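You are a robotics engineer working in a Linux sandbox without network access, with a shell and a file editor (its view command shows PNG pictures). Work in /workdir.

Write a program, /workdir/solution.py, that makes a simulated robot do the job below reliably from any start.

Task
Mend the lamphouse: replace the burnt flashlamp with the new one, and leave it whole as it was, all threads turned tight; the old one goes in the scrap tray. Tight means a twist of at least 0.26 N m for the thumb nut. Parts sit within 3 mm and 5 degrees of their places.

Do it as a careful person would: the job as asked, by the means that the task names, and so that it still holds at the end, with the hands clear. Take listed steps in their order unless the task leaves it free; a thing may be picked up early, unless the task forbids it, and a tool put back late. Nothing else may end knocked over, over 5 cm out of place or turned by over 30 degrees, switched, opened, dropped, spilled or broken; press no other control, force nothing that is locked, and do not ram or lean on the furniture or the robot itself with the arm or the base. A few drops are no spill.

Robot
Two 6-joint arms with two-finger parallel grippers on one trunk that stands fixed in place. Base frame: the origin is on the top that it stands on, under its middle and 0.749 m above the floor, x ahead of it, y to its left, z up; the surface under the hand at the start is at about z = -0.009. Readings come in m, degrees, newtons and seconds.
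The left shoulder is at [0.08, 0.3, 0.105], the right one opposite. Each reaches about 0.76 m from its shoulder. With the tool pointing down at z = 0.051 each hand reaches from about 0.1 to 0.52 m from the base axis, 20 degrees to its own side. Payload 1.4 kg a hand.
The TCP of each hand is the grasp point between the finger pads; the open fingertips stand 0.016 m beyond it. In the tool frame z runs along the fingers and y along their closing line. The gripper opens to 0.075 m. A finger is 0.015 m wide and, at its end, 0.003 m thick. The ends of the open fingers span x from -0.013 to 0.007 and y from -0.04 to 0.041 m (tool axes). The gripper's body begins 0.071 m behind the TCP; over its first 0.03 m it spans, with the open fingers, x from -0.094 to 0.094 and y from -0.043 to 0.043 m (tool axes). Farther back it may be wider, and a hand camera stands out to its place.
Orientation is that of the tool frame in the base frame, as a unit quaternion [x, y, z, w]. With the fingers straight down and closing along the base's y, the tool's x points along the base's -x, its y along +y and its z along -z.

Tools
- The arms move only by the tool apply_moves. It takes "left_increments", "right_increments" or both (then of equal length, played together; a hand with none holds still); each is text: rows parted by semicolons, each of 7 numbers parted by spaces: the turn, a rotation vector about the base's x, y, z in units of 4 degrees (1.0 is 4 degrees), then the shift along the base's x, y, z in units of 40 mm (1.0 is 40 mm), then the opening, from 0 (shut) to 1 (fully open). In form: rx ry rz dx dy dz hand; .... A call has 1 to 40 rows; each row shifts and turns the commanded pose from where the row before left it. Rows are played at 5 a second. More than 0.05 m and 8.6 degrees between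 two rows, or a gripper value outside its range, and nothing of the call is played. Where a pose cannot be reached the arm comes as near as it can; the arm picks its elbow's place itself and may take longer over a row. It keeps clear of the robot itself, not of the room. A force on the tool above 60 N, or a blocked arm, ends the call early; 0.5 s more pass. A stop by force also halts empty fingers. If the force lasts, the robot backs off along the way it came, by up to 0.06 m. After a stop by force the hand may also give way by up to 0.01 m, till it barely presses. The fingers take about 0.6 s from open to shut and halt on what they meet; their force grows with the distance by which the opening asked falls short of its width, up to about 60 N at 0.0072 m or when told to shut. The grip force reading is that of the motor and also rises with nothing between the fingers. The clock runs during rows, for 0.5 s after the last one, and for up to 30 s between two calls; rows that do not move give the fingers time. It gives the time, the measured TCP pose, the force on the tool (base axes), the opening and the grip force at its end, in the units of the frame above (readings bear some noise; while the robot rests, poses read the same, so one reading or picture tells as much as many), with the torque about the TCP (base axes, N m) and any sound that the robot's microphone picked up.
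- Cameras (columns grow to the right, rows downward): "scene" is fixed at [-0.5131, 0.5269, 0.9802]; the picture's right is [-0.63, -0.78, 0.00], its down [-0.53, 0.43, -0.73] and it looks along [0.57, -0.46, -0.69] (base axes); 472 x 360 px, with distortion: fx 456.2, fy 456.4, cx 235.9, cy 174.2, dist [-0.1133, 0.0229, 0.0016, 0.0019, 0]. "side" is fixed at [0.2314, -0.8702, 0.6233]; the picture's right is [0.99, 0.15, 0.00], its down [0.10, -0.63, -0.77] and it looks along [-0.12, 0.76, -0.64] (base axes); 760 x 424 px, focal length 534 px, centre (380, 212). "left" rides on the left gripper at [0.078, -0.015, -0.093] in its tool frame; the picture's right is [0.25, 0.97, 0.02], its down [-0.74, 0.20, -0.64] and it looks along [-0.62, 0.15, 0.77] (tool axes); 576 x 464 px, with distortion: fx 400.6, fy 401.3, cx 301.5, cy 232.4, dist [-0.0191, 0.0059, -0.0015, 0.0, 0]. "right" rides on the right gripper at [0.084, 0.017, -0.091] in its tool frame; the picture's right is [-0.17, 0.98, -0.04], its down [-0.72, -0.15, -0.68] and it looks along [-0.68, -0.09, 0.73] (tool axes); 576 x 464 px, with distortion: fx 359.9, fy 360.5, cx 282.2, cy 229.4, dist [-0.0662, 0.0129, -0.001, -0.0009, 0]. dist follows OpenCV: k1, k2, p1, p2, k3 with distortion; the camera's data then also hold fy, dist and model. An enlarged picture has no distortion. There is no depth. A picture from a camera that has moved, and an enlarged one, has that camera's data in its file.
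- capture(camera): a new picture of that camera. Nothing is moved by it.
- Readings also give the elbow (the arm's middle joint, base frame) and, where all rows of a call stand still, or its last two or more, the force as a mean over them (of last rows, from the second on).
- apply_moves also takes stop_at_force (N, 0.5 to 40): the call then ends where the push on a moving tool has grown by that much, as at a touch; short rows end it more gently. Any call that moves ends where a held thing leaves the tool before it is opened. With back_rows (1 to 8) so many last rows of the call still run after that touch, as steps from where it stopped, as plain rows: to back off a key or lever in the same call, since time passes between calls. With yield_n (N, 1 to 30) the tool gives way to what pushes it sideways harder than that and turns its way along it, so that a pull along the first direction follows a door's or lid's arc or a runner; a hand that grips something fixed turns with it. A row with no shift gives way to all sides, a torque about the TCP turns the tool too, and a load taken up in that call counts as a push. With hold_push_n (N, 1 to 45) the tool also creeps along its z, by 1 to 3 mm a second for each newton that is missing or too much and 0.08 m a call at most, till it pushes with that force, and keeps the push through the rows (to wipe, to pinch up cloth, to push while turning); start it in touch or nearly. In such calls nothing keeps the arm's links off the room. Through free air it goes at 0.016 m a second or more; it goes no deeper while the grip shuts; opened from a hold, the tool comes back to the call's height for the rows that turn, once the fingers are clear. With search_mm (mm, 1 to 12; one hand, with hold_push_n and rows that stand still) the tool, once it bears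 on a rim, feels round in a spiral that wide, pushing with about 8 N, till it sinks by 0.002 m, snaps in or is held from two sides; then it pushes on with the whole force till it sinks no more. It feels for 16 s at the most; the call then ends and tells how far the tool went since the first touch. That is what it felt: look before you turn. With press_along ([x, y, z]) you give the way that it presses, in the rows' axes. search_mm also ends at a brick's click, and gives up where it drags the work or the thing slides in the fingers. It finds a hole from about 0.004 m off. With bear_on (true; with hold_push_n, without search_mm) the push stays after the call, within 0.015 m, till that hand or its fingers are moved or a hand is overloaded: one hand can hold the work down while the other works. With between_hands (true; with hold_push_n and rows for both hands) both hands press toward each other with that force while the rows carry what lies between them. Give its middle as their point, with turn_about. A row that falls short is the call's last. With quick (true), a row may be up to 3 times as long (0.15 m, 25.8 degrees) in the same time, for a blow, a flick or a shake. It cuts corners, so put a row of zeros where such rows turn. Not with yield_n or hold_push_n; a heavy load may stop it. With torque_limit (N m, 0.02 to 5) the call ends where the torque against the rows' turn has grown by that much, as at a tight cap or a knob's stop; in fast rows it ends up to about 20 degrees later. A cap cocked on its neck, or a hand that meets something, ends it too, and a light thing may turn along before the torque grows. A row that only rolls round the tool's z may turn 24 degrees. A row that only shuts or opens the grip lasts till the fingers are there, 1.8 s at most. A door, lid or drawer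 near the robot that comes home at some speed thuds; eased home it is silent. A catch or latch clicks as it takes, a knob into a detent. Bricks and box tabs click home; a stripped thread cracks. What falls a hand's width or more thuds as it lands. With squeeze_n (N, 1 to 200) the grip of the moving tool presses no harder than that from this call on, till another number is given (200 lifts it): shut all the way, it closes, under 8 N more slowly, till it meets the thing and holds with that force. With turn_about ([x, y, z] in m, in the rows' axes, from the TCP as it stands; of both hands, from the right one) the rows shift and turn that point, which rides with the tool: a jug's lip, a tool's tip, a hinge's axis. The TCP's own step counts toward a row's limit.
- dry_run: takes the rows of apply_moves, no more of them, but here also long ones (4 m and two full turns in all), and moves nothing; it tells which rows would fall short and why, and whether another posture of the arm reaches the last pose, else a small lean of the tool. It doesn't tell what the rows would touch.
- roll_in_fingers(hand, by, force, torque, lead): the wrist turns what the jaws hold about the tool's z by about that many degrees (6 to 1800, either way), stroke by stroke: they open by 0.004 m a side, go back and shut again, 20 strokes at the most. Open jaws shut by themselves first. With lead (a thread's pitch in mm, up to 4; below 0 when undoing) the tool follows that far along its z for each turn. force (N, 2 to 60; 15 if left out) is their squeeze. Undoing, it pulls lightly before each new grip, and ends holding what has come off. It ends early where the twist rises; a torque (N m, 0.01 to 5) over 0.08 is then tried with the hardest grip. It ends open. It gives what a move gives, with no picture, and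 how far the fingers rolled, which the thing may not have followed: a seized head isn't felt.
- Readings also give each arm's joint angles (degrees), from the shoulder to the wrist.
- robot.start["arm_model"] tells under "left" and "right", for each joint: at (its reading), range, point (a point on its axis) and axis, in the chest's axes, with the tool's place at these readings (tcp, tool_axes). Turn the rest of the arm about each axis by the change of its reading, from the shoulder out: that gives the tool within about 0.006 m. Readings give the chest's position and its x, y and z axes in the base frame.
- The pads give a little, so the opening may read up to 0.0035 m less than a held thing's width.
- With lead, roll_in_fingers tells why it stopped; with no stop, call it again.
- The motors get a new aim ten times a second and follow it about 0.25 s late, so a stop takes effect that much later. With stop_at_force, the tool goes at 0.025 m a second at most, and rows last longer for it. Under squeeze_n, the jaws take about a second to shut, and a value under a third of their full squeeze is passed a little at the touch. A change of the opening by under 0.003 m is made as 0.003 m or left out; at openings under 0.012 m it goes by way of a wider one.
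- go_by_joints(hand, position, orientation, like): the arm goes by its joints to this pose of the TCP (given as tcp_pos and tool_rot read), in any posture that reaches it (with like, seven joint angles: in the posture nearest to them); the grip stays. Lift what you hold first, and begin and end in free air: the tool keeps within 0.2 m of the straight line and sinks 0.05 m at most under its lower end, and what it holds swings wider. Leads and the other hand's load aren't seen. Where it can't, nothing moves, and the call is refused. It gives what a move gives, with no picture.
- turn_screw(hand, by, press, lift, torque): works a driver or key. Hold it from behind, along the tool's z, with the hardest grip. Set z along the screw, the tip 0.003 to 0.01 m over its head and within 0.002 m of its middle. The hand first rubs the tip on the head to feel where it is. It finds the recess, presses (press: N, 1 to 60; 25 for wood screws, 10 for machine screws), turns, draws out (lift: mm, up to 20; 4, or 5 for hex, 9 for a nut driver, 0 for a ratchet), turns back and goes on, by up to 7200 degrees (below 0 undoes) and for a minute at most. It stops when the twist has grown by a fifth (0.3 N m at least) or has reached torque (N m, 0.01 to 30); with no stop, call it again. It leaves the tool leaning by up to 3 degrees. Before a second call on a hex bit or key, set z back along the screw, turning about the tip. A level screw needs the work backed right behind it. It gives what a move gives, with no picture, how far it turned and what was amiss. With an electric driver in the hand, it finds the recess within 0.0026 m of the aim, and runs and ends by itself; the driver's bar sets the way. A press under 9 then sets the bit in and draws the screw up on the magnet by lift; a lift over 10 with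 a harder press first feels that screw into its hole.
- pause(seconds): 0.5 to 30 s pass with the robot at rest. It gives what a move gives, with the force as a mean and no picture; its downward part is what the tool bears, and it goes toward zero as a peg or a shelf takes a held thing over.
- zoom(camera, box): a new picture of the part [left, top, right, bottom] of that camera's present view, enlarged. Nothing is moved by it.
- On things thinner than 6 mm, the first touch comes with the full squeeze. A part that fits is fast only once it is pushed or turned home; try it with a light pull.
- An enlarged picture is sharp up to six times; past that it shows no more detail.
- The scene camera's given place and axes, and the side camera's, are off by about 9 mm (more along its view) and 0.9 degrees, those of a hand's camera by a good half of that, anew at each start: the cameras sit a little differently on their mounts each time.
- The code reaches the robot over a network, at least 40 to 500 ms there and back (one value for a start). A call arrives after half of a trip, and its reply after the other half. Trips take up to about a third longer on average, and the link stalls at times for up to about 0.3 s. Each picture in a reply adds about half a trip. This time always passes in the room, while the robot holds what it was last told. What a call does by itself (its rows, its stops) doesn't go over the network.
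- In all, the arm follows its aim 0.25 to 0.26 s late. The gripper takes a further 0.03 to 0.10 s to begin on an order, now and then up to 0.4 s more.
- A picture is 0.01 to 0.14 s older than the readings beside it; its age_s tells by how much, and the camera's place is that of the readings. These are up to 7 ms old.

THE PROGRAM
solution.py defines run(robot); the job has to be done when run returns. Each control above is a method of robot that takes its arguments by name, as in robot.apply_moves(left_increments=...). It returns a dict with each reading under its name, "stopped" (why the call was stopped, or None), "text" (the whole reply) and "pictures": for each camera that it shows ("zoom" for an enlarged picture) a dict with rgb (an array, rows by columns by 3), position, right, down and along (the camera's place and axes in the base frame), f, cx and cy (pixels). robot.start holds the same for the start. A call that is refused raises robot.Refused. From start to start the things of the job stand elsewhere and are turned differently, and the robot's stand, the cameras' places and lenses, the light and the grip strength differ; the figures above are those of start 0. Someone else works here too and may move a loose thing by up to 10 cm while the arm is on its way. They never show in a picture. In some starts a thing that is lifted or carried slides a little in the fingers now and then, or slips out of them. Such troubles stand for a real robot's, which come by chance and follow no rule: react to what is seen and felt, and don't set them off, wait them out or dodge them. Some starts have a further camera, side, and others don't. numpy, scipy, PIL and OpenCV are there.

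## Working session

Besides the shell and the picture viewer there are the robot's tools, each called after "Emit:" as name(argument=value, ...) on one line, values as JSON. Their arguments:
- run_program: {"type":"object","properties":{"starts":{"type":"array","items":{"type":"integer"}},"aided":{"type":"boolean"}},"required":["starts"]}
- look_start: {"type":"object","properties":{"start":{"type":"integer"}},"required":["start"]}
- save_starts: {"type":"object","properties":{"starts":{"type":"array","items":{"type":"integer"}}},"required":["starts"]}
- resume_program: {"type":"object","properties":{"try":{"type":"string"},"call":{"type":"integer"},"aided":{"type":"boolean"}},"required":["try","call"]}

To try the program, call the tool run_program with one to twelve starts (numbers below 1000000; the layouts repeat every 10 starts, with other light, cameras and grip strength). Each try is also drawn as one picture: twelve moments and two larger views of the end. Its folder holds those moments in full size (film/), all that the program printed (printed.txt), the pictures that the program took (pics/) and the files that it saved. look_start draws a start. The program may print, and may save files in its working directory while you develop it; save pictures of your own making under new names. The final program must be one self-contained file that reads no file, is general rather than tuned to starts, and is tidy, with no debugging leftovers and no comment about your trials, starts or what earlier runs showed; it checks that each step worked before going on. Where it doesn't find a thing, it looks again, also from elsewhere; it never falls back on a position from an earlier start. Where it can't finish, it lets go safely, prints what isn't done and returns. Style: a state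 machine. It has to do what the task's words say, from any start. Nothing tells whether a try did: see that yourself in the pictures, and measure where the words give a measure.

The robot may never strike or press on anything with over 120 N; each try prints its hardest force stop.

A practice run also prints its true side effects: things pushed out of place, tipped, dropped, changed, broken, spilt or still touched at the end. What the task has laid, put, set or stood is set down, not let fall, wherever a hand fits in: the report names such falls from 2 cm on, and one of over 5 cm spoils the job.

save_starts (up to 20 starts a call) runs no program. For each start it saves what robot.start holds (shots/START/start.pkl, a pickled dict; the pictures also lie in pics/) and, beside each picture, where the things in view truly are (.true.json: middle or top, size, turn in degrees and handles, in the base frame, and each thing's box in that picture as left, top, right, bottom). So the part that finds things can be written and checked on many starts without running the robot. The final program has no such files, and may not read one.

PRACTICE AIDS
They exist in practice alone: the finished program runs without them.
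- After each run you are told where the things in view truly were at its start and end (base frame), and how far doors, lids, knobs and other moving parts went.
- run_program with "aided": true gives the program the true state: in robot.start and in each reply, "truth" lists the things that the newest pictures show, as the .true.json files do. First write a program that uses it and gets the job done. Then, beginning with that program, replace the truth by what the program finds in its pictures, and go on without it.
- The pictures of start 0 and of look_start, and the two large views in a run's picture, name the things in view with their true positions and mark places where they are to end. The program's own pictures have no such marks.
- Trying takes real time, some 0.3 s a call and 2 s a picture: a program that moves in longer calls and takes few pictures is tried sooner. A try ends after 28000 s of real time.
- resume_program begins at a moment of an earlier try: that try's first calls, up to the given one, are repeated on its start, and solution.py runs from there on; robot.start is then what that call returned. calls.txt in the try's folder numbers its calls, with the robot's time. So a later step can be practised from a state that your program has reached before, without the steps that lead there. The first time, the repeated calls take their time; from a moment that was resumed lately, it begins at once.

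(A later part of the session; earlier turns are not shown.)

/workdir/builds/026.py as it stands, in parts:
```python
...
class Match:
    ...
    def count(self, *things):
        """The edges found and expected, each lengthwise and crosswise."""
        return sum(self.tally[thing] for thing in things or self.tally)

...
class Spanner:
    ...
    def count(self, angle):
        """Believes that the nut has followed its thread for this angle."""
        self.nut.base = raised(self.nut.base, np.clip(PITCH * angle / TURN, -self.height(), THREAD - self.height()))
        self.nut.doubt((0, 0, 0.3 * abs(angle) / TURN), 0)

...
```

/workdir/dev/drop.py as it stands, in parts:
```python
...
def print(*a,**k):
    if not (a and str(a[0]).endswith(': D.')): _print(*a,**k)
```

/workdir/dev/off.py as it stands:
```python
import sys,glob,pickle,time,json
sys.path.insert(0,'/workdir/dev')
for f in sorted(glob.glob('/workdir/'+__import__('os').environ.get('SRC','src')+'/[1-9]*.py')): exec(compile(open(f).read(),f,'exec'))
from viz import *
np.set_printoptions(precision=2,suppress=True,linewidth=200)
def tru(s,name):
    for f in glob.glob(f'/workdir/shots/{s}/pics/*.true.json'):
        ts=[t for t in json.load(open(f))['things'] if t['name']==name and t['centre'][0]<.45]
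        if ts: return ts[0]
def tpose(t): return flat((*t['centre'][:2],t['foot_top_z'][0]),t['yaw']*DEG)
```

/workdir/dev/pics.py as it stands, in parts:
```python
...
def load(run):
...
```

```bash
cd /workdir && cat src/60_room.py src/70_eyes.py
```

```text
# ----------------------------------------------------------------------------- the room and ways through it

JOINT_EFFORT = np.array([0.3, 0.3, 0.3, 0.15, 0.15, 0.08])


class Room:
    """The arms and all things, with the means to move among them."""

    def __init__(self, robot):
        self.belief = belief = Belief()
        self.arms = [Arm(robot, belief, side) for side in ("left", "right")]
        self.camera = Camera(robot, belief, "scene")
        size = belief.add([0.06])
        self.stand = Thing(belief, "stand", stand_shape(), belief.add([0]))
        self.leaflet = Thing(belief, "leaflet", leaflet_shape(), belief.add([0.01, 0.03, 0.02]))
        self.tray = Thing(belief, "scrap tray", tray_shape(), belief.add([0.025, 0.018, 0.02]), (RED, 180, 102, 18))
        self.cradle = Thing(belief, "lamp cradle", cradle_shape(), size, (BLUE, 140, 50, 7))
        self.body = Thing(belief, "lamphouse", body_shape(), size, (ORANGE, 200, 46, 70))
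        self.old_lamp, self.new_lamp = [
            Part(belief, which + " flashlamp", lamp_shape(), size, (PLAIN, 120, 12, 6),
                 seat=LAMP_Z * EZ, entry=0.007, width=0.010, tips=-0.009, squeeze=12, sway=0.4)
            for which in ("burnt", "new")]
        self.hood = Part(belief, "reflector hood", hood_shape(), size, (GOLD, 146, 40, 18),
                         seat=HOOD_Z * EZ, entry=0.018, width=0.0337, tips=0.005, squeeze=35)
        self.plate = Part(belief, "clamp plate", plate_shape(), size, (ORANGE, 200, 46, 8),
                          seat=PLATE_Z * EZ, entry=STUD_TOP - PLATE_Z, width=0.0438, tips=0.0008, squeeze=45)
        self.nuts = [
            Part(belief, which + " thumb nut", nut_shape(), size, (DARK, 26, 26, 12), seat=(x, 0, NUT_Z + THREAD),
                 entry=STUD_TOP - NUT_Z - THREAD, width=0.0274, tips=0.003, squeeze=200, round_about=True)
            for which, x in (("first", -STUD_X), ("second", STUD_X))]
        self.hood.rests = np.array([(0, 0), (0, 90), (0, -90), (0, 180)]) * DEG
        self.hood.heaves = np.transpose(combinations([0, 180], [0, -14, 14, -28, 28], [0, 35, 45])) * DEG
        for nut in self.nuts:
            nut.rests = np.array([(0, 0), (0, 180), *zip(*combinations(range(0, 360, 30), [41, 90]))]) * DEG
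            nut.heaves = np.array([(90, -33, 73), (-90, 40, 73), (90, 0, 41), (90, -20, 41), (-90, 20, 41),
                                   *zip(*combinations(range(0, 360, 15), [0, -25, 25], [0]))]) * DEG
        self.things = [self.stand, self.leaflet, self.tray, self.cradle, self.body, self.old_lamp, self.new_lamp,
                       self.hood, self.plate, *self.nuts]
        self.working, self.bracing, self.slippery = self.arms[0], None, False
        self.stand.put(belief, pose(0.007 * EZ), spread(0, 0))
        self.postures = {arm: self.sample_postures(arm) for arm in self.arms}

    def known(self, skip=()):
        return [thing for thing in self.things if thing.lowest().parent and thing not in skip]

    def other(self, arm):
        return self.arms[arm is self.arms[0]]

    def screens(self, skip=()):
        return self.known(skip) + [arm for arm in self.arms if arm not in skip]

    def pile(self, thing):
        """The thing with all that it lies on or under."""
        return [other for other in self.things if other.lowest() is thing.lowest()]

    def outside(self, points, things):
        """How far points lie outside the area between the robot, these things and the table beside the leaflet."""
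        corners = [thing.rim() for thing in things if thing.parent is self.belief and thing is not self.stand]
        if self.leaflet.parent:
            corners.append(apply(self.leaflet.pose(), self.leaflet.solid.frame() * (1.9, 0.8, 0)))
        sides = ConvexHull(np.vstack(corners + [arm.base for arm in self.arms] + [-0.03 * EX])[:, :2]).equations
        return (points[..., :2] @ sides[:, :2].T + sides[:, 2]).max(-1)

    def likely(self, thing):
        """Whether a thing is supposed to be near the others, and not where one of them is."""
        others = self.known(self.pile(thing))
        core = apply(thing.placed(), thing.solid.frame() * (0.8, 0.6, 0)) + 0.004 * EZ
        return self.outside(core, others).min() < 0.2 and all(other.distance(core).min() > 0 for other in others)

    @staticmethod
    def blind_spots(arm):
        """The pixels of a hand's camera that the fingers and their load cover."""
        lens, back = arm.camera.lens, inv(arm.camera.pose())
        pixels = np.stack(np.meshgrid(*[np.arange(3.5, size, 8) for size in lens.size]), -1)
        depth, _ = first_hit([(own.solid, back @ own.placed()) for own in (arm, arm.held) if own], lens.rays(pixels))
        covered = ndimage.binary_dilation(np.isfinite(depth).reshape(pixels.shape[:2]))
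        return cv2.resize(covered.astype(np.uint8), lens.size.tolist()) > 0

    def sample_postures(self, arm, count=3000):
        """Joint angles with the hand all over the table, pointing down or leaning outward."""
        way, reach, height, roll = self.belief.random.uniform((-115 * DEG, 0.13, 0.05, -112 * DEG),
                                                              (115 * DEG, 0.48, 0.21, 112 * DEG), (count, 4)).T
        places = arm.base + np.column_stack([reach * np.cos(way), reach * np.sin(way), height])
        q = arm.solve(downward(places, way + np.pi + roll), read=True)
        return arm.within_limits(q[arm.leeway(q) > -12 * DEG], 3 * DEG)

    def roaming(self, arm):
        """The postures that keep a hand in its own work area, as unknown things may stand around that."""
        places = arm.read_pose(self.postures[arm])[:, :3, 3]
        return self.postures[arm][self.outside(places, []) < 1.2 * places[:, 2] - 0.075]

    def clearance(self, arm, q, gap=None, load=None, skip=(), table=True, shy=0.0):
        """For rows of joint angles, how far the hand, the forearm and a load keep from everything.

        load is points in the tool's frame; left out, it is the thing that the hand holds. The robot's
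        own stand counts as nearer by shy."""
        if load is None:
            load = apply(inv(arm.pose()), arm.held.rim()) if arm.held else np.zeros((0, 3))
        balls = np.vstack([arm.balls(gap), np.pad(load, ((0, 0), (0, 1)))])
        centres, radii = apply(arm.pose(q=q), balls[:, :3]), balls[:, 3]
        shoulder, elbow = np.split(arm.limb(q, 1, 2), 2, -2)
        bone = elbow - shoulder
        along = np.clip(((centres - shoulder) * bone).sum(-1) / (bone * bone).sum(-1), 0, 1)
        least = (norm(centres - shoulder - along[..., None] * bone) - radii - 0.036).min(-1)
        centres, radii = np.concatenate([centres, arm.forearm(q)], -2), np.pad(radii, (0, 7), constant_values=0.045)
        other = self.other(arm)
        theirs, sizes = other.bulk(other.q)
        points = centres.reshape(-1, 3)
        apart = points[:, 2] - self.belief.pose()[2, 3] if table else np.ones(len(points))
        near = ((points > theirs.min(0) - 0.15) & (points < theirs.max(0) + 0.15)).all(1) & (other not in skip)
        apart[near] = np.minimum(apart[near], (cdist(points[near], theirs) - sizes).min(1) - 0.01)
        berths = {self.leaflet: 0.004, self.stand: 0.004 + shy * (radii > 0)}
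        apart = apart.reshape(centres.shape[:-1])
        for thing in self.known([*skip, arm.held]):
            apart = np.minimum(apart, thing.distance(points).reshape(apart.shape) - berths.get(thing, 0))
        return np.minimum(least, (apart - radii).min(-1))

    @staticmethod
    def stretch(arm, a, b):
        """Rows of joint angles from a to b, without a."""
        T = arm.read_pose(np.linspace(a, b, 6))
        step = offset(T[:-1], T[1:])
        count = int(5 * max(norm(step[:, :3]).max() / 0.022, norm(step[:, 3:]).max() / (7 * DEG))) + 1
        return np.linspace(a, b, count + 1)[1:]

    def route(self, arm, goal, margin):
        """Rows of joint angles to a goal, by a short way that keeps well clear and carries a load low."""
        ends = np.array([arm.q, goal])
        at_ends = self.clearance(arm, ends)
        if at_ends[1] < -0.003:
            raise Trouble(f"there is no room for the {arm.name}")
        margin = min(margin, at_ends.min() - 0.002)
        postures = self.belief.random.permutation(self.roaming(arm))[:700]
        lifted = np.vstack([arm.solve(raised(arm.pose(q=ends), height), ends) for height in (0.02, 0.045, 0.08)])
        nodes = np.vstack([arm.within_limits(lifted[arm.leeway(lifted) > -15 * DEG], 2 * DEG), postures])
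        nodes = np.vstack([ends, nodes[self.clearance(arm, nodes) > margin + 0.004]])
        length = cdist(nodes * JOINT_EFFORT, nodes * JOINT_EFFORT)
        height = arm.read_pose(nodes)[:, 2, 3]
        cost = length * (1 + (3 * (height + height[:, None]) if arm.held else 0)) + 0.03
        checked = np.eye(len(nodes), dtype=bool)
        for attempt in range(400):
            if attempt == 40:
                cost[(length > 0.22) & ~checked] = np.inf
            before = dijkstra(cost, indices=1, return_predecessors=True)[1]
            way = [0]
            while way[-1] > 1 or len(way) == 1:
                way.append(before[way[-1]])
            if way[-1] < 0:
                break
            legs = {(a, b): self.stretch(arm, nodes[a], nodes[b]) for a, b in zip(way, way[1:])}
            if all(checked[leg] for leg in legs):
                return np.vstack(list(legs.values()))
            for (a, b), rows in legs.items():
                if not checked[a, b]:
                    clear = self.clearance(arm, np.linspace(nodes[a], nodes[b], 2 * len(rows) + 1))
                    toll = np.inf if clear.min() < margin else 4 * ramp(clear, 0.03, 0).mean() * length[a, b]
                    cost[a, b] = cost[b, a] = cost[a, b] + toll
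                    checked[a, b] = checked[b, a] = True
        raise Trouble(f"there is no free way for the {arm.name}")

    def go(self, arm, goal):
        """Takes an arm through free air to these joint angles."""
        if arm.adrift:
            arm.reaim()
        for margin in (0.01, 0.016, 0.024):
            path = self.route(arm, goal, margin)
            if not arm.refuses(path):
                arm.follow(path)
                arm.reaim()
                arm.sag += 0.15 * (np.clip(arm.aim - arm.q, -2 * DEG, 2 * DEG) - arm.sag)
                return
        raise Trouble(f"the {arm.name} would meet the robot itself")

    def rest(self, arm):
        """Folds an arm away on its own side."""
        way, reach = combinations(np.arange(0, 100, 10) * DEG, [0.19, 0.23, 0.28])
        turned = way * np.sign(arm.base[1])
        places = arm.base + np.column_stack([reach * np.cos(turned), reach * np.sin(turned), 0.165 + 0 * way])
        q = arm.within_limits(arm.solve(downward(places, turned + np.pi), read=True), 3 * DEG)
        goal = q[np.argmax(np.minimum(self.clearance(arm, q), 0.035) - 0.01 * np.abs(way - 60 * DEG) - 0.05 * reach)]
        if np.abs(goal - arm.q).max() > 12 * DEG:
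            self.go(arm, goal)

    def make_way(self, arm):
        self.working = arm
        if self.other(arm) is not self.bracing:
            self.rest(self.other(arm))


# ----------------------------------------------------------------------------- finding and watching things

OVERVIEW = np.array([42, -15, 76, 85, 90, 0]) * DEG
SPARSE = np.s_[35:-25:8, 35:-35:8]
ANYWHERE = spread((60, 60, 0.2), (0.1, 0.1, 10))


def surroundings(points):
    return np.vstack([points + 0.012 * way for way in (EX, -EX, EY, -EY, -2 * EZ)])


class Eyes:
    """Finds things, and keeps what is believed of them true to the pictures."""

    def __init__(self, room):
        self.room, self.belief = room, room.belief
        self.bare = np.zeros(CHART.shape[:2], bool)
        self.vantages = {arm: [] for arm in room.arms}
        self.acquainted = []

    def match(self, picture, camera, things, within=0.05):
        return self.belief.match(picture, camera, things, self.room.screens(things), within)

    def fit(self, picture, camera, thing, least=0.55):
        """Fits a thing's pile, allowing for more and more movement. Gives the accepted match, or None."""
        lowest, before, best = thing.lowest(), (self.belief.x, self.belief.P), None
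        for slip, toll in ((0.1, 0), (3, 0.15), (10, 0.3)):
            if lowest is self.room.tray:
                self.belief.loosen(lowest.size, [0.004 * slip, 0.004 * slip, 0])
            if lowest.parent is self.belief:
                lowest.doubt((slip, slip, 0), (0, 0, 0.6 * slip))
            else:
                lowest.doubt((2 * slip, 0.1, slip), (0.3, 2 * slip, 0.2))
            match = self.match(picture, camera, self.room.pile(thing))
            self.belief.x, self.belief.P = before
            if match.good(least) and (best is None or match.beats(best, toll)):
                best = match
            if match.good(0.75) and match.surprise < 4:
                break
        if best:
            best.accept()
        return best

    def look(self, arm, thing=None, around=None):
        """Looks from where the hand is at its load and at a thing. Tells whether that was seen."""
        picture, match = arm.camera.shoot(around), None
        for each in [each for each in (arm.held, thing) if each]:
            match = self.fit(picture, arm.camera, each)
        return bool(match) and match.share(thing or arm.held) > 0.45

    def glance(self, arm):
        """Looks at all that stands in view, and notes where the table is bare."""
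        view = View(self.room, arm.camera)
        for thing in (self.room.body, self.room.cradle, self.room.tray, self.room.leaflet):
            if thing.parent:
                match = self.match(view.picture, arm.camera, self.room.pile(thing))
                if match.good(0.65) and match.merit() > 4:
                    match.accept()
        self.bare |= view.bare()

    def measure_fingers(self, arm):
        """Learns from the fingers' outlines how the camera sits on the hand."""
        for gap in (0, OPEN):
            arm.grip(gap)
            match = self.match(arm.camera.shoot(), arm.camera, [arm])
            if match.good(0.5):
                match.accept()

    def overview(self):
        """Raises both hands above everything, and takes pictures from there and from the room."""
        for arm in self.room.arms:
            if self.room.leaflet.parent:
                self.room.go(arm, OVERVIEW)
            else:
                risen = np.concatenate([arm.q[:1], OVERVIEW[1:]])
                arm.follow(np.vstack([self.room.stretch(arm, arm.q, risen), self.room.stretch(arm, risen, OVERVIEW)]))
        return [View(self.room, owner.camera) for owner in (*self.room.arms, self.room)]

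    def take_vantage(self, arm, points, weights=1.0):
        """Takes a hand to a new place from where its camera sees these points well."""
        self.room.make_way(arm)
        postures = self.room.roaming(arm)
        postures = postures[arm.read_pose(postures)[:, 2, 3] > 0.135]
        camera = arm.camera.pose(q=postures)
        local = apply(inv(camera), points)
        pixels = arm.camera.lens.project(local)
        seen = arm.camera.lens.shows(pixels, 25) & (local[..., 2] > 0.05)
        seen[seen] = ~self.room.blind_spots(arm)[tuple(pixels[seen].astype(int).T[::-1])]
        worth = seen * weights * (0.3 + ramp(norm(local), 0.6, 0.2))
        worth /= worth.sum(1).max() + 1e-9
        cost = 0.5 * norm((postures - arm.q) * JOINT_EFFORT)
        for earlier in self.vantages[arm][-3:]:
            cost += 0.6 * ramp(norm(offset(earlier, camera) * (1, 1, 1, 0.1, 0.1, 0.1)), 0.16, 0)
        some = np.argsort(cost - worth.sum(1))[:200]
        some = some[self.room.clearance(arm, postures[some]) > (0.02 if self.vantages[arm] else 0.03)][:30]
        if not len(some):
            raise Trouble(f"the {arm.name} has no place to look from")
        for k in some:
            screens = [(thing.solid, inv(camera[k]) @ thing.placed()) for thing in self.room.known([arm.held])]
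            worth[k] *= first_hit(screens, unit(local[k]))[0] > norm(local[k]) - 0.04
        best = some[np.argmin(cost[some] - worth[some].sum(1))]
        self.room.go(arm, postures[best])
        self.vantages[arm].append(camera[best])

    def inspect(self, arm, thing):
        """Looks at a thing from near by, and from a second place if need be."""
        for _ in range(2):
            self.take_vantage(arm, thing.rim(0.04))
            if self.look(arm, thing):
                self.glance(arm)
                return True
        return False

    def acquaint(self, arm):
        """Learns an arm's errors by looking at the lamphouse from several sides."""
        if arm not in self.acquainted:
            for _ in range(3):
                if not self.inspect(arm, self.room.body):
                    self.find(self.room.body)
            self.acquainted.append(arm)

    def suppose(self, thing, place, rest):
        yaw, thing.tilt = rest
        thing.put(self.belief, place @ spin(EZ, yaw), ANYWHERE)

    def try_rests(self, view, thing, place):
        """A match for each way in which a thing can lie at a place on the table."""
        for rest in thing.rests:
            self.suppose(thing, place, rest)
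            yield self.match(view.picture, view.camera, self.room.pile(thing), within=0.018)

    def spot(self, views, thing, wrong=()):
        """Puts a thing where the pictures show it best. Gives the view that does, or None."""
        found = []
        for score, place, view in [(*guess, view) for view in views for guess in view.guesses(thing)]:
            self.suppose(thing, place, thing.rests[0])
            if all(norm((place - T)[:2, 3]) > 0.03 for T in wrong) and self.room.likely(thing):
                found += [(score + match.share(), place, rest, match, view)
                          for rest, match in zip(thing.rests, self.try_rests(view, thing, place)) if match.good(0.35)]
        if not found:
            thing.parent = None
            return None
        _, place, rest, match, view = max(found, key=lambda each: each[0])
        self.suppose(thing, place, rest)
        match.accept()
        return view

    def study(self, arm, thing):
        """Makes out from several sides which way up a thing lies. Tells whether it is seen at all."""
        if len(thing.rests) == 1 or thing.parent is not self.belief:
            return self.inspect(arm, thing)
        place, merits, shares = flat(apply(thing.pose(), thing.middle()) * (1, 1, 0), bearing(thing.pose()[:, 0])), 0, []
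        for _ in range(3):
            self.take_vantage(arm, thing.rim(0.04))
            matches = list(self.try_rests(View(self.room, arm.camera, surroundings(thing.rim())), thing, place))
            merits = merits + np.array([match.merit() for match in matches])
            shares.append([match.share() for match in matches])
            best = merits.argmax()
            self.suppose(thing, place, thing.rests[best])
            if matches[best].good(0.35):
                matches[best].accept()
        return np.median(shares, 0)[best] > 0.55

    def nearest_arm(self, point):
        return min(self.room.arms, key=lambda arm: norm(point - arm.base) + (0.2 if arm.held else 0))

    def find(self, thing):
        """Seeks a thing on the table, most of all around where it was, till a close look confirms it."""
        places = apply(self.belief.pose(), CHART[SPARSE].reshape(-1, 3))
        if thing.parent is None:
            unseen = (1.1 - self.bare[SPARSE].ravel()) * np.exp(-((places[:, 0] - 0.2) / 0.12) ** 2)
            unseen *= np.min([other.distance(places) for other in self.room.known()], 0) > 0.02
        else:
            unseen = 0.02 + np.exp(-(norm((places - thing.pose()[:3, 3])[:, :2]) / 0.12) ** 2)
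            thing.heading = bearing(thing.pose()[:, 0])
        wrong = []
        for attempt in range(8):
            thing.parent = None
            if attempt == 2:
                views = self.overview()
            else:
                arm = self.nearest_arm(places[np.argmax((cdist(places, places) < 0.15) @ unseen)])
                self.take_vantage(arm, places, unseen)
                views = [View(self.room, arm.camera), View(self.room, self.room.camera, places[unseen > unseen.mean()])]
                unseen *= 1 - 0.8 * views[0].chart(0.01)[1][SPARSE].ravel()
            if self.spot(views, thing, wrong):
                if self.study(self.nearest_arm(thing.pose()[:3, 3]), thing):
                    return
                wrong.append(thing.base)
        thing.parent = None
        raise Trouble(f"the {thing.name} is nowhere to be seen")

    def survey(self):
        """Finds the leaflet, the lamphouse, the tray and the cradle."""
        room = self.room
        if not room.body.parent:
            for arm in room.arms:
                self.measure_fingers(arm)
            views = self.overview()
            for thing in (room.leaflet, room.body, room.tray, room.cradle):
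                thing.parent = None
                first = self.spot(views, thing)
                for view in [view for view in views if first and view is not first]:
                    match = self.match(view.picture, view.camera, room.pile(thing))
                    if match.good(0.6) and match.merit() > 4:
                        match.accept()
            for view in views:
                self.bare |= view.bare()
        for thing in (room.body, room.tray, room.cradle):
            if not (thing.parent and self.inspect(self.nearest_arm(thing.pose()[:3, 3]), thing)):
                self.find(thing)
```

```bash
cd /workdir && cat src/50_arm.py; cat dev/g.sh; cat dev/tt.py; cat dev/drop.py
```

```text
# ----------------------------------------------------------------------------- the arms

OPEN = 0.075
FINGERTIP = 0.0202


class Arm:
    """One arm. A read pose is what its motors tell; pose() is where the fingers are believed to be.

    The joints are soft and have friction, so they come to rest short of their aim."""

    TO_FINGERS = pose((0, 0.0005, -0.0034))
    SLACK = np.array([0.18, 0, 0, 0.05, 0.08, 0.05]) * DEG
    PLAY = np.array([0.12, 0.06, 0.06, 0.12, 0.12, 0.12]) * DEG
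    STIFFNESS = np.array([80, 80, 80, 10, 10, 10])
    WOBBLE = spread(0.25, 0.06)

    def __init__(self, robot, belief, side):
        self.robot, self.belief, self.side, self.name = robot, belief, side, side + " hand"
        model = robot.start["arm_model"][side]
        self.joints = [k for k, axis in enumerate(model["axis"]) if np.any(axis)]
        chest = np.array(robot.start["chest position"]).round(3)
        self.axes = unit(np.array(model["axis"])[self.joints])
        self.points = np.array(model["point"])[self.joints] + chest
        self.origin = np.array(model["at"])[self.joints] * DEG
        self.limits = np.array(model["range"])[self.joints] * DEG
        self.tool = pose(model["tcp"] + chest, Rotation.from_matrix(np.array(model["tool_axes"]).T).as_matrix())
        self.base = self.points[0] * (1, 1, 0)
        self.zero_slot = belief.add(np.array([1.5, 1, 1, 2, 2, 2]) * DEG)
        self.gain_slot = belief.add([0.005, 0.015, 0.015, 0.015, 0.008, 0.003])
        self.slack_slot = belief.add(np.array([0.06, 0.03, 0.03, 0.07, 0.07, 0.07]) * DEG)
        self.base_slot = belief.add(spread((1, 1, 3), 0.15))
        self.tool_slot = belief.add(spread(1, 0.15))
        self.play_slot = belief.add(self.PLAY)
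        self.wobble_slot = belief.add(self.WOBBLE)
        self.q, self.heading, self.sag, self.held = self.origin, np.zeros(6), np.zeros(6), None
        self.take(robot.start)
        self.aim, self.asked = self.q, self.gap
        self.reaim()
        self.camera = Camera(robot, belief, side, self)

    # Where things are for given joint angles

    def links(self, q):
        """How each link has moved from its place in the arm's model."""
        R = rot((q - self.origin)[..., None] * self.axes)
        moved = pose(self.points - (R @ self.points[..., None])[..., 0], R)
        for k in range(1, 6):
            moved[..., k, :, :] = moved[..., k - 1, :, :] @ moved[..., k, :, :]
        return moved

    def true_links(self, x=None, q=None):
        q, value = self.q if q is None else q, self.belief.value
        true = (q + value(self.zero_slot, x) + value(self.gain_slot, x) * (q - self.origin) + value(self.play_slot, x)
                - (self.SLACK + value(self.slack_slot, x)) * self.heading)
        foot = pose(self.base) @ nudge(value(self.base_slot, x)) @ pose(-self.base)
        return foot[..., None, :, :] @ self.links(true)

    def read_pose(self, q):
        return self.links(q)[..., -1, :, :] @ self.tool

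    def fingers(self, x=None):
        value = self.belief.value
        return self.tool @ self.TO_FINGERS @ nudge(value(self.tool_slot, x) + value(self.wobble_slot, x))

    def pose(self, x=None, q=None):
        return self.true_links(x, q)[..., -1, :, :] @ self.fingers(x)

    placed = pose

    def levers(self, links):
        """For each joint, how the tool shifts and turns with it."""
        axes = (links[..., :3, :3] @ self.axes[..., None])[..., 0]
        points = (links[..., :3, :3] @ self.points[..., None])[..., 0] + links[..., :3, 3]
        return np.concatenate([np.cross(axes, (links[..., -1:, :, :] @ self.tool)[..., :3, 3] - points), axes], -1)

    def solve(self, target, q=None, read=False):
        """The joint readings that bring the fingers to poses; far beyond the limits where there are none."""
        if q is None:
            way, sense = bearing(target[..., :3, 3] - self.base), self.axes[0, 2]
            roll = wrap(bearing(target[..., 0]) - way - np.pi)
            q = np.stack(np.broadcast_arrays(sense * way, 0.2, 1.7, 1.2, np.pi / 2, -sense * roll), -1)
        tool = self.tool if read else self.fingers()
        for _ in range(14):
            links = self.links(q) if read else self.true_links(q=q)
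            T = links[..., -1, :, :] @ tool
            miss = np.concatenate([(target - T)[..., :3, 3], rotvec(target @ inv(T))], -1)
            there = np.abs(miss).max(-1, keepdims=True) < 2e-5
            if there.all():
                break
            J = self.levers(links)
            step = np.linalg.solve(J @ J.swapaxes(-1, -2) + 1e-6 * np.eye(6), J @ miss[..., None])[..., 0]
            q = q + step / np.maximum(1, np.abs(step).max(-1, keepdims=True) / 0.5)
        return np.where(there, q, TURN)

    def leeway(self, q):
        """The angle that is left to the nearest joint limit."""
        return np.minimum(q - self.limits[:, 0], self.limits[:, 1] - q).min(-1)

    def within_limits(self, q, margin):
        return np.clip(q, self.limits[:, 0] + margin, self.limits[:, 1] - margin)

    def limb(self, q, link, count):
        """Points along the upper arm (link 1) or the forearm (link 2)."""
        return apply(self.true_links(q=q)[..., link, :, :], np.linspace(*self.points[link:link + 2], count))

    def forearm(self, q):
        """The centres of balls that cover the forearm and the wrist's motor."""
        motor = apply(self.true_links(q=q)[..., 3, :, :], self.points[4:5])
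        return np.concatenate([self.limb(q, 2, 6), motor], -2)

    def balls(self, gap=None):
        return hand_balls(max(self.gap, self.asked) if gap is None else gap, self.camera.mount[1, 3])

    def bulk(self, q, gap=None):
        """The centres and radii of balls that cover the hand and the arm."""
        balls = self.balls(gap)
        centres = np.concatenate([apply(self.pose(q=q), balls[:, :3]), self.limb(q, 1, 6), self.forearm(q)], -2)
        return centres, np.pad(balls[:, 3], (0, 13), constant_values=0.045)

    def hold(self):
        """The pose of the held thing in the tool's frame."""
        return inv(self.pose()) @ self.held.pose()

    def lead_for(self, force, torque=(0, 0, 0), q=None):
        """How far the aim has to lead for the tool to press in this way."""
        return self.levers(self.true_links(q=q)) @ np.concatenate([force, torque]) / self.STIFFNESS

    def push(self):
        """The force with which the joints press the tool down, friction included."""
        return -np.linalg.solve(self.levers(self.true_links()), self.STIFFNESS * (self.aim - self.q - self.sag))[2]

    # Readings

    def note(self, read):
        self.passes(self.solve(read, self.q, read=True))

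    def passes(self, q):
        self.heading = np.clip(self.heading + (q - self.q) / (0.2 * DEG), -1, 1)
        self.q = q

    def take(self, reply, lead_in=None):
        """Takes in the readings of a reply; lead_in is the way that the joints last went."""
        def reading(name):
            return reply[f"{self.side}_{name}"]

        q = self.solve(pose(reading("tcp_pos"), Rotation.from_quat(reading("tool_rot")).as_matrix()),
                       np.array(reading("joint angles"))[self.joints] * DEG, read=True)
        keep = 0.95 * np.exp(-np.abs(q - self.q).max() / (25 * DEG))
        self.belief.loosen(self.play_slot, self.PLAY * np.sqrt(1 - keep ** 2), keep)
        self.belief.loosen(self.wobble_slot, self.WOBBLE * np.sqrt(1 - keep ** 2), keep)
        self.belief.loosen(self.zero_slot, np.full(6, 0.005 * DEG))
        if lead_in is not None:
            self.passes(q - lead_in)
        self.passes(q)
        self.gap, self.twist = reading("finger_gap"), reading("ft_torque")[2]
        self.solid = finger_shape(self.gap)

    # Moves

    def rows(self, aims, gaps):
        """The text for rows of joint angles and openings, from the present aim on."""
        T = self.read_pose(np.vstack([self.aim, aims]))
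        rows = np.column_stack([rotvec(T[1:] @ inv(T[:-1])) / (4 * DEG), np.diff(T[:, :3, 3], axis=0) / 0.04,
                                np.clip(np.broadcast_to(gaps, len(aims)) / OPEN, 0, 1)])
        return {f"{self.side}_increments": "; ".join(" ".join(f"{v:.5f}" for v in row) for row in rows)}

    def play(self, aims, gaps=None, **options):
        """Plays rows of joint angles and openings. Tells why the robot stopped, or None."""
        aims = self.within_limits(np.array(aims), 0.6 * DEG)
        gaps = np.full(len(aims), self.asked if gaps is None else gaps, float)
        jump = offset(self.read_pose(self.aim), self.read_pose(aims[0])) / (3 if options.get("quick") else 1)
        more = int(max(norm(jump[:3]) / 0.045, norm(jump[3:]) / (8 * DEG)))
        aims = np.vstack([np.linspace(self.aim, aims[0], more + 2)[1:-1], aims])
        gaps = np.pad(gaps, (more, 0), constant_values=self.asked)
        for first in range(0, len(aims), 40):
            some = slice(first, first + 40)
            reply = self.robot.apply_moves(**self.rows(aims[some], gaps[some]), **options)
            last_way = aims[some][-1] - aims[some][-4:][0]
            self.take(reply, last_way * (np.abs(last_way) > DEG))
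            self.aim, self.asked = aims[some][-1], gaps[some][-1]
            if reply["stopped"] or any("out of reach" in key for key in reply):
                self.aim, self.adrift = self.q, True
                return reply["stopped"] or "out of reach"
        return None

    def refuses(self, path):
        """Whether the robot would fall short anywhere along a path of joint angles."""
        reply = self.robot.dry_run(**self.rows(path[::-1][::len(path) // 40 + 1][::-1], self.asked))
        return any("fall short" in key for key in reply)

    def reaim(self):
        """In free air: tells the robot the aim anew, as stops and rows that fall short set its own one off."""
        angles = np.zeros(7)
        angles[self.joints] = self.aim / DEG
        self.adrift, here = False, self.read_pose(self.aim)
        try:
            self.take(self.robot.go_by_joints(hand=self.side, position=here[:3, 3].tolist(), like=angles.tolist(),
                                              orientation=Rotation.from_matrix(here[:3, :3]).as_quat().tolist()))
        except self.robot.Refused:
            self.adrift = True

    def trace(self, poses):
        """Joint angles along poses of the fingers."""
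        path = self.solve(poses)
        if self.leeway(path).min() < -DEG:
            raise Trouble(f"the {self.name} can't reach")
        return path

    def upward(self, start, height):
        """Joint angles on the way straight up from a pose; the tool leans where the wrist can't keep it as it is."""
        poses = between(start, raised(start, height), 0.008)
        for _ in range(5):
            path = self.solve(poses)
            near = self.leeway(path) > -25 * DEG
            if not near.any():
                raise Trouble(f"the {self.name} can't reach")
            path = self.within_limits(path[near], 2 * DEG)
            poses = pose(poses[near, :3, 3], self.pose(q=path)[:, :3, :3])
        return path

    def follow(self, path, **options):
        """Goes along joint angles through free air."""
        fading = np.clip(1 - np.arange(1, len(path) + 1) / 3, 0, 1)[:, None]
        aims = path + self.sag + fading * (self.aim - self.q - self.sag)
        stopped = self.play(np.vstack([aims, path[-1] + self.sag]), **options)
        if stopped:
            raise Trouble(f"the {self.name} was stopped: {stopped}")

    def move(self, target, pace=0.015, **options):
        """Goes straight to a pose, by pace metres a row."""
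        self.follow(self.trace(between(self.pose(), target, pace)), **options)

    def steer(self, target, pace=0.005, free=True):
        """Goes straight to a pose and keeps the aim ahead by what the joints lag.

        In free air, a joint that has to turn back is relieved of its lead at once."""
        path = self.trace(between(self.pose(), target, pace, 4 * DEG))
        lead, miss = self.aim - self.q, path[-1] - self.q
        if free:
            lead = np.where((miss * (lead - self.sag) < 0) & (np.abs(miss) > 0.04 * DEG), self.sag, lead)
        stopped = self.play(np.vstack([path, path[-1]]) + np.clip(lead, -3.5 * DEG, 3.5 * DEG))
        if stopped:
            raise Trouble(f"the {self.name} was stopped: {stopped}")

    def settle(self, target, within=0.5 * MM, tries=6):
        """In free air: creeps on against the joints' friction till the fingers are over or at the target."""
        for _ in range(tries):
            miss = offset(self.pose(), target) * (1, 1, 0.5, 0.03, 0.04, 0.08)
            if max(norm(miss[:3]), norm(miss[3:])) < within:
                return
            self.steer(target)

    def grip(self, gap, **options):
        self.play([self.aim] * 2, gap, **options)


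#!/bin/bash
# g.sh run from to [regex]
awk -v a=$2 -v b=$3 '{n=substr($1,2)+0} n>=a&&n<=b' /workdir/runs/$1/dbg.txt | grep -E "${4:-.}" | grep -v -E "ERR|\] +(rest|go|acquaint|take_vantage) " | sed -E 's/turn [-0-9.e]+ ->  None//; s/ +/ /g; s/~fit (left|right)/~/; s/ [0-9]+s\]/]/' | cut -c1-${W:-130}
# python3 dev/tt.py run name from to : truth of a thing whenever it changes
import sys,pickle,re,numpy as np
run='/workdir/runs/'+sys.argv[1]; L=pickle.load(open(run+'/log.pkl','rb')); n0=int(re.match(r'\[(\d+)',open(run+'/dbg.txt').read()).group(1)); n0=0 if n0<=5 else n0; seen=[]; st={}
for n,(nm,kw,r) in enumerate(L,n0):
    st.update(r)
    if int(sys.argv[3])<=n<=int(sys.argv[4]):
        ts=[(tuple(int(round(x*1000)) for x in t['centre']),t['yaw'],t['tilt']) for t in r.get('truth',[]) if sys.argv[2] in t['name'] and 'centre' in t]
        new=[t for t in ts if t not in seen[-3:]]
        if new: print(n,*new,'gaps %.1f %.1f'%(st['left_finger_gap']*1000,st['right_finger_gap']*1000)); seen+=new
# induced drops: MODE 'bare' = over a free place, tilted at random; 'route' = anywhere on the way
MODE='bare'; DROP_STATES={3,4,6,9,10,11,12}; DONE=set(); RNG=[None]
_ap=Hands.approach
def _ap2(self,arm,target,thing):
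    job=JOB[0]; part=arm.held
    if RNG[0] is None: RNG[0]=np.random.default_rng(int(abs(arm.camera.lens.focal[0])*1000)+NCALL[0])
    rng=RNG[0]
    if not DROP_STATES: DROP_STATES.update([int(rng.integers(3,8)),int(rng.integers(8,13))])
    if not part or job.state in DONE or job.state not in DROP_STATES: return _ap(self,arm,target,thing)
    DONE.add(job.state)
    if MODE=='bare':
        bases,costs=self.parking(part); costs=costs-2*norm((bases-part.pose())[:,:2,3])*0.5
        for k in np.argsort(costs)[:150]:
            tip=spin(EX,rng.choice([-1,1])*rng.uniform(20,60)*DEG) if part is self.room.hood else spin(rot(rng.uniform(0,TURN)*EZ)[0],rng.uniform(10,60 if part in self.room.nuts else 15)*DEG)
            q=arm.solve(raised(self.belief.pose()@bases[k]@tip,0.095)@inv(arm.hold()))
            if arm.leeway(q)>3*DEG and self.room.clearance(arm,q[None])[0]>0.025: break
        else: return _ap(self,arm,target,thing)
        self.room.go(arm,q); path=np.array([arm.aim]*2)
    else:
        T=target(); top=max([e.rim()[:,2].max() for e in self.room.pile(thing)]) if thing else -np.inf
        if arm.adrift: arm.reaim()
        path=self.room.route(arm,arm.upward(T,max(top+FINGERTIP+0.02-T[2,3],0.035))[-1],0.01)
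        path=path[:max(3,int(rng.uniform(.3,1)*len(path)))]+arm.sag
    dbg('DROP',part.name,np.round(apply(arm.pose(q=path[-2])@arm.hold(),part.middle())/MM))
    arm.play(path,[0]*(len(path)-2)+[part.opening()]*2); arm.grip(0); arm.grip(0); arm.aim,arm.adrift=arm.q,True
    dbg('LANDED',[(t['centre'],t['tilt']) for t in truth(arm.robot,TRUE.get(part.name,part.name))])
    raise Trouble('D')
Hands.approach=_ap2
_print=print
def print(*a,**k):
    if not (a and str(a[0]).endswith(': D.')): _print(*a,**k)
```

```bash
cd /workdir && bash dev/g.sh 026_start52 470 490 "^[^~]*$" | cut -c1-260 | head -50; echo ======; bash dev/g.sh 026_start62 310 330 "^[^~]*$" | cut -c1-260 | head -50
```

```text
[470] settle R -> [ 0.5 -0.9 -0.3 0.1 -0.2 0.4]
[476] settle R -> [-1.7 -0.5 -1.8 0.2 -0.6 -0. ]
[477] clasp R reflector_hood -> gap 35.7 of 35.2
[477] adopt R reflector_hood -> hold [-11.2 -0. -27.2 0. -0.5 -0. ] q [ -3.9 25.2 98.3 55.1 89.1 -32.8]
[479] draw_up R 0.004 12 -> True push -3.7
[480] place R lamphouse
[480] approach R lamphouse
[482] ! apply_moves {'stopped': 'stopped in row 6 (right hand): the held thing left the tool; the commanded pose is now the measur
[482] TROUBLE the right hand was stopped: stopped in row 6 (right hand): the held thing left the tool; the commanded pose is now t
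[482] ===== 9 fit the reflector hood failures 1 scale 1.044
[482] back_off L
[483] seek R
[483] back_off R
======
[315] settle R -> [ 0.1 0. -0.6 0. -0.2 -0.1]
[316] clasp R reflector_hood -> gap 35.6 of 35.3
[316] adopt R reflector_hood -> hold [-13.2 0. -25.9 0. -0.1 -0. ] q [ 75.1 17.3 101.1 60.9 88.8 -25.8]
[320] draw_up R 0.022 12 -> True push -5.3
[321] place R table
[321] approach R
[323] ! apply_moves {'stopped': 'stopped in row 13 (right hand): the held thing left the tool; the commanded pose is now the measu
[323] TROUBLE the right hand was stopped: stopped in row 13 (right hand): the held thing left the tool; the commanded pose is now 
[323] ===== 6 lift off the reflector hood failures 1 scale 1.047
[323] back_off L
[324] seek R
[324] back_off R
```

```bash
cd /workdir && cat dev/t21.py; cat dev/slip.py; python3 - <<'E'
import pickle,numpy as np
for run,n in (('026_start52',482),('026_start62',323)):
    L=pickle.load(open(f'runs/{run}/log.pkl','rb'))
    for k in range(n-6,n+2):
        nm,kw,r=L[k]
        print(k,nm,{a:(b if not isinstance(b,str) else b[:0]+str(b.count(';')+1)+' rows') for a,b in kw.items() if a not in('like','orientation','position')},r.get('right_tcp_pos'),r.get('right_force'),r.get('right_finger_gap'),r.get('right_grasp_force'),r.get('time_s'),[ (k2,v) for k2,v in r.items() if 'sound' in k2 or 'heard' in k2])
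    print(L[n][1]); print(L[n][2].get('text'))
E
```

```text
from off import *
import re,io
def state(run,n=None):
    run=glob.glob('/workdir/runs/'+run)[0]; ns=sorted(int(re.search(r'state(\d+)',f).group(1)) for f in glob.glob(run+'/state*.pkl'))
    n=max(m for m in ns if m<=n) if n else ns[1]
    class U(pickle.Unpickler):
        def persistent_load(s,k): return None if k in('robot','nothing') else globals()[k]
    job=U(open(f'{run}/state{n}.pkl','rb')).load()
    for t in job.room.things: t.__dict__.setdefault('tilt',0)
    return job
if __name__=='__main__':
    p=Picture(pickle.load(open('/workdir/shots/4/start.pkl','rb'))['pictures']['side'])
    def at(px,z):
        r=p.given[:3,:3]@p.rays(np.array(px,float))[0]; o=p.given[:3,3]; return o+r*(z-o[2])/r[2]
    Lf=state('020_start54').room.leaflet.pose(); print(Lf)
    for name,px,z in (('top',(667,276),.257),('bottom',(618,389),.0),('box a',(530,338),.08),('box b',(560,327),.08)):
        q=at(px,z); print(name,q,apply(inv(Lf),q))
    for k in range(10):
        j=state('020_start5%d'%k); T=inv(j.room.leaflet.pose())
        print(k,'R base',apply(T,(.06,-.3,0))[:2],'L base',apply(T,(.06,.3,0))[:2],'tray',apply(T,j.room.tray.pose()[:3,3])[:2],'cradle',apply(T,j.room.cradle.pose()[:3,3])[:2],'body',apply(T,j.room.body.pose()[:3,3])[:2],'mast',T[:2,3])
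    j=state('025_start49',406); a=j.room.arms[1]; T=inv(j.room.leaflet.pose())
    for q in ([-52.7, 2.1, 92.8, 47.5, 80.6, -16.9],[-53.5, 0.8, 95.6, 39.0, 78.2, -14.8],[-62.9, 4.7, 92.4, 89.8, 85.9, -82.0]):
        c,r=a.bulk(np.array(q)*DEG); c=apply(T,c); k=np.argmax(c[:,0]+r); print('tcp',apply(T,a.pose(q=np.array(q)*DEG)[:3,3]),'farthest',c[k],r[k])
_sv=Job.survey
def _sv2(self): _sv(self); self.room.slippery=True
Job.survey=_sv2
476 apply_moves {'right_increments': '2 rows'} [0.3968, -0.3444, 0.0174] [1.2, -0.7, 0.3] 0.0505 0.0 684.5 []
477 apply_moves {'right_increments': '2 rows', 'squeeze_n': 35} [0.3965, -0.3443, 0.0173] [0.2, 0.9, 0.3] 0.0357 33.4 686.2 []
478 apply_moves {'right_increments': '3 rows'} [0.3933, -0.3441, 0.0195] [0.5, -0.4, -1.2] 0.0357 33.1 687.5 []
479 apply_moves {'right_increments': '3 rows'} [0.3956, -0.3447, 0.0275] [-0.6, -0.2, -2.8] 0.0357 33.3 688.8 []
480 capture {'camera': '1 rows'} None None None None None []
481 dry_run {'right_increments': '31 rows'} None None None None None []
482 apply_moves {'right_increments': '32 rows'} [0.3154, -0.3343, 0.106] [0.1, 0.5, -0.1] 0.0068 0.0 692.5 []
483 apply_moves {'left_increments': '2 rows'} [0.3155, -0.334, 0.106] [0.2, -0.2, -0.2] 0.0 3.4 693.5 []
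{'right_increments': '0.03548 0.16189 -1.37314 -0.38717 0.03323 0.32668 0.00000; 0.02408 0.16042 -1.37334 -0.39040 0.04419 0.31229 0.00000; 0.01266 0.15916 -1.37341 -0.39229 0.05447 0.29715 0.00000; -0.01652 0.05239 -1.38540 -0.37835 0.05023 0.34221 0.00000; -0.01969 0.04972 -1.38536 -0.38293 0.06022 0.32107 0.00000; -0.02292 0.04711 -1.38531 -0.38603 0.06950 0.29920 0.00000; -0.02620 0.04458 -1.38524 -0.38770 0.07798 0.27670 0.00000; -0.02224 -0.19104 0.83208 -0.27334 0.33263 0.28659 0.00000; -0.01279 -0.19190 0.83206 -0.30516 0.30144 0.26463 0.00000; -0.00332 -0.19231 0.83204 -0.33303 0.26714 0.24204 0.00000; 0.00616 -0.19225 0.83200 -0.35667 0.23021 0.21892 0.00000; 0.01563 -0.19173 0.83195 -0.37583 0.19116 0.19534 0.00000; 0.04495 -0.02596 0.53517 0.15528 0.40195 0.06912 0.00000; 0.04807 -0.02213 0.53527 0.12007 0.42927 0.06228 0.00000; 0.05086 -0.01798 0.53536 0.08134 0.45356 0.05540 0.00000; 0.05328 -0.01354 0.53546 0.03936 0.47441 0.04848 0.00000; 0.05533 -0.00883 0.53557 -0.00556 0.49143 0.04154 0.00000; 0.05695 -0.00390 0.53567 -0.05306 0.50427 0.03457 0.00000; 0.05814 0.00123 0.53578 -0.10275 0.51259 0.02760 0.00000; 0.05887 0.00652 0.53590 -0.15418 0.51611 0.02061 0.00000; -0.09335 0.01493 1.74328 -0.08392 0.26888 -0.13818 0.00000; -0.08884 0.01260 1.74357 -0.09856 0.27227 -0.14248 0.00000; -0.08434 0.01077 1.74382 -0.11410 0.27516 -0.14679 0.00000; -0.07991 0.00944 1.74404 -0.13060 0.27743 -0.15110 0.00000; -0.07558 0.00858 1.74423 -0.14805 0.27892 -0.15542 0.00000; -0.07139 0.00820 1.74438 -0.16645 0.27947 -0.15974 0.00000; -0.06738 0.00826 1.74450 -0.18578 0.27892 -0.16405 0.00000; -0.06357 0.00876 1.74459 -0.20596 0.27712 -0.16836 0.00000; -0.06001 0.00966 1.74464 -0.22694 0.27390 -0.17264 0.00000; -0.05673 0.01094 1.74466 -0.24861 0.26909 -0.17691 0.00000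; -0.05374 0.01258 1.74465 -0.27085 0.26257 -0.18114 0.00000; 0.00000 0.00000 0.00000 0.00000 0.00000 0.00000 0.00000'}
None
317 apply_moves {'right_increments': '3 rows'} [0.1537, -0.0086, 0.0556] [-0.8, -1.0, -2.6] 0.0356 33.3 502.2 []
318 apply_moves {'right_increments': '3 rows'} [0.1533, -0.0083, 0.0623] [-0.1, -0.4, -2.0] 0.0356 33.3 503.6 []
319 apply_moves {'right_increments': '3 rows'} [0.1533, -0.0081, 0.0682] [-0.5, 0.5, -2.8] 0.0356 33.4 504.9 []
320 apply_moves {'right_increments': '3 rows'} [0.1533, -0.0084, 0.0754] [0.1, 0.2, -2.2] 0.0356 33.7 506.2 []
321 capture {'camera': '1 rows'} None None None None None []
322 dry_run {'right_increments': '37 rows'} None None None None None []
323 apply_moves {'right_increments': '38 rows'} [0.2579, -0.1506, 0.1818] [0.9, 1.2, 0.6] 0.0173 0.1 511.9 [('heard', 'thud')]
324 apply_moves {'left_increments': '2 rows'} [0.2576, -0.1506, 0.1811] [-0.5, -1.1, -1.1] 0.0 26.7 513.0 []
{'right_increments': '-0.09775 0.04324 -0.00280 -0.00531 0.00276 0.29851 0.00000; -0.09776 0.04320 -0.00293 -0.00892 -0.01082 0.30000 0.00000; -0.09778 0.04317 -0.00305 -0.01254 -0.02443 0.30083 0.00000; 0.08752 -0.06737 -0.31266 0.40306 -0.29852 0.18635 0.00000; 0.08146 -0.07482 -0.31290 0.37502 -0.32321 0.18051 0.00000; 0.07485 -0.08179 -0.31317 0.34539 -0.34539 0.17458 0.00000; 0.06772 -0.08825 -0.31346 0.31439 -0.36497 0.16856 0.00000; 0.06011 -0.09416 -0.31377 0.28224 -0.38185 0.16246 0.00000; 0.05206 -0.09948 -0.31411 0.24918 -0.39597 0.15628 0.00000; 0.04361 -0.10418 -0.31446 0.21544 -0.40730 0.15002 0.00000; 0.03480 -0.10823 -0.31484 0.18125 -0.41580 0.14370 0.00000; 0.02569 -0.11162 -0.31525 0.14687 -0.42147 0.13731 0.00000; 0.01631 -0.11432 -0.31567 0.11252 -0.42432 0.13087 0.00000; 0.09756 -0.00681 -1.59083 0.01854 -0.32120 0.01736 0.00000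; 0.10041 -0.00910 -1.59049 -0.00004 -0.30985 0.01446 0.00000; 0.10327 -0.01171 -1.59012 -0.01692 -0.29756 0.01162 0.00000; 0.10611 -0.01464 -1.58973 -0.03209 -0.28451 0.00885 0.00000; 0.10891 -0.01789 -1.58932 -0.04553 -0.27091 0.00614 0.00000; 0.11164 -0.02147 -1.58889 -0.05724 -0.25695 0.00351 0.00000; 0.11428 -0.02538 -1.58844 -0.06726 -0.24280 0.00095 0.00000; 0.11679 -0.02961 -1.58797 -0.07564 -0.22865 -0.00154 0.00000; 0.11916 -0.03417 -1.58747 -0.08243 -0.21466 -0.00395 0.00000; 0.12135 -0.03905 -1.58696 -0.08773 -0.20099 -0.00628 0.00000; 0.12334 -0.04424 -1.58643 -0.09162 -0.18778 -0.00854 0.00000; -0.01767 0.37398 -1.43392 0.23627 -0.29546 -0.20756 0.00000; 0.00267 0.37360 -1.43482 0.20586 -0.32823 -0.21916 0.00000; 0.02288 0.37231 -1.43550 0.17126 -0.35720 -0.23027 0.00000; 0.04294 0.37012 -1.43595 0.13298 -0.38182 -0.24087 0.00000; 0.06284 0.36706 -1.43618 0.09160 -0.40166 -0.25092 0.00000; 0.01712 -0.02756 1.04603 0.40728 -0.04905 -0.19408 0.00000; 0.01602 -0.02840 1.04606 0.40709 -0.03612 -0.21745 0.00000; 0.01495 -0.02928 1.04608 0.40524 -0.02284 -0.24053 0.00000; 0.01391 -0.03020 1.04611 0.40173 -0.00930 -0.26327 0.00000; 0.01290 -0.03115 1.04612 0.39653 0.00442 -0.28556 0.00000; 0.01192 -0.03214 1.04614 0.38963 0.01822 -0.30734 0.00000; 0.01098 -0.03317 1.04615 0.38105 0.03200 -0.32852 0.00000; 0.01007 -0.03424 1.04615 0.37078 0.04567 -0.34903 0.00000; 0.00000 0.00000 0.00000 0.00000 0.00000 0.00000 0.00000'}
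None
```

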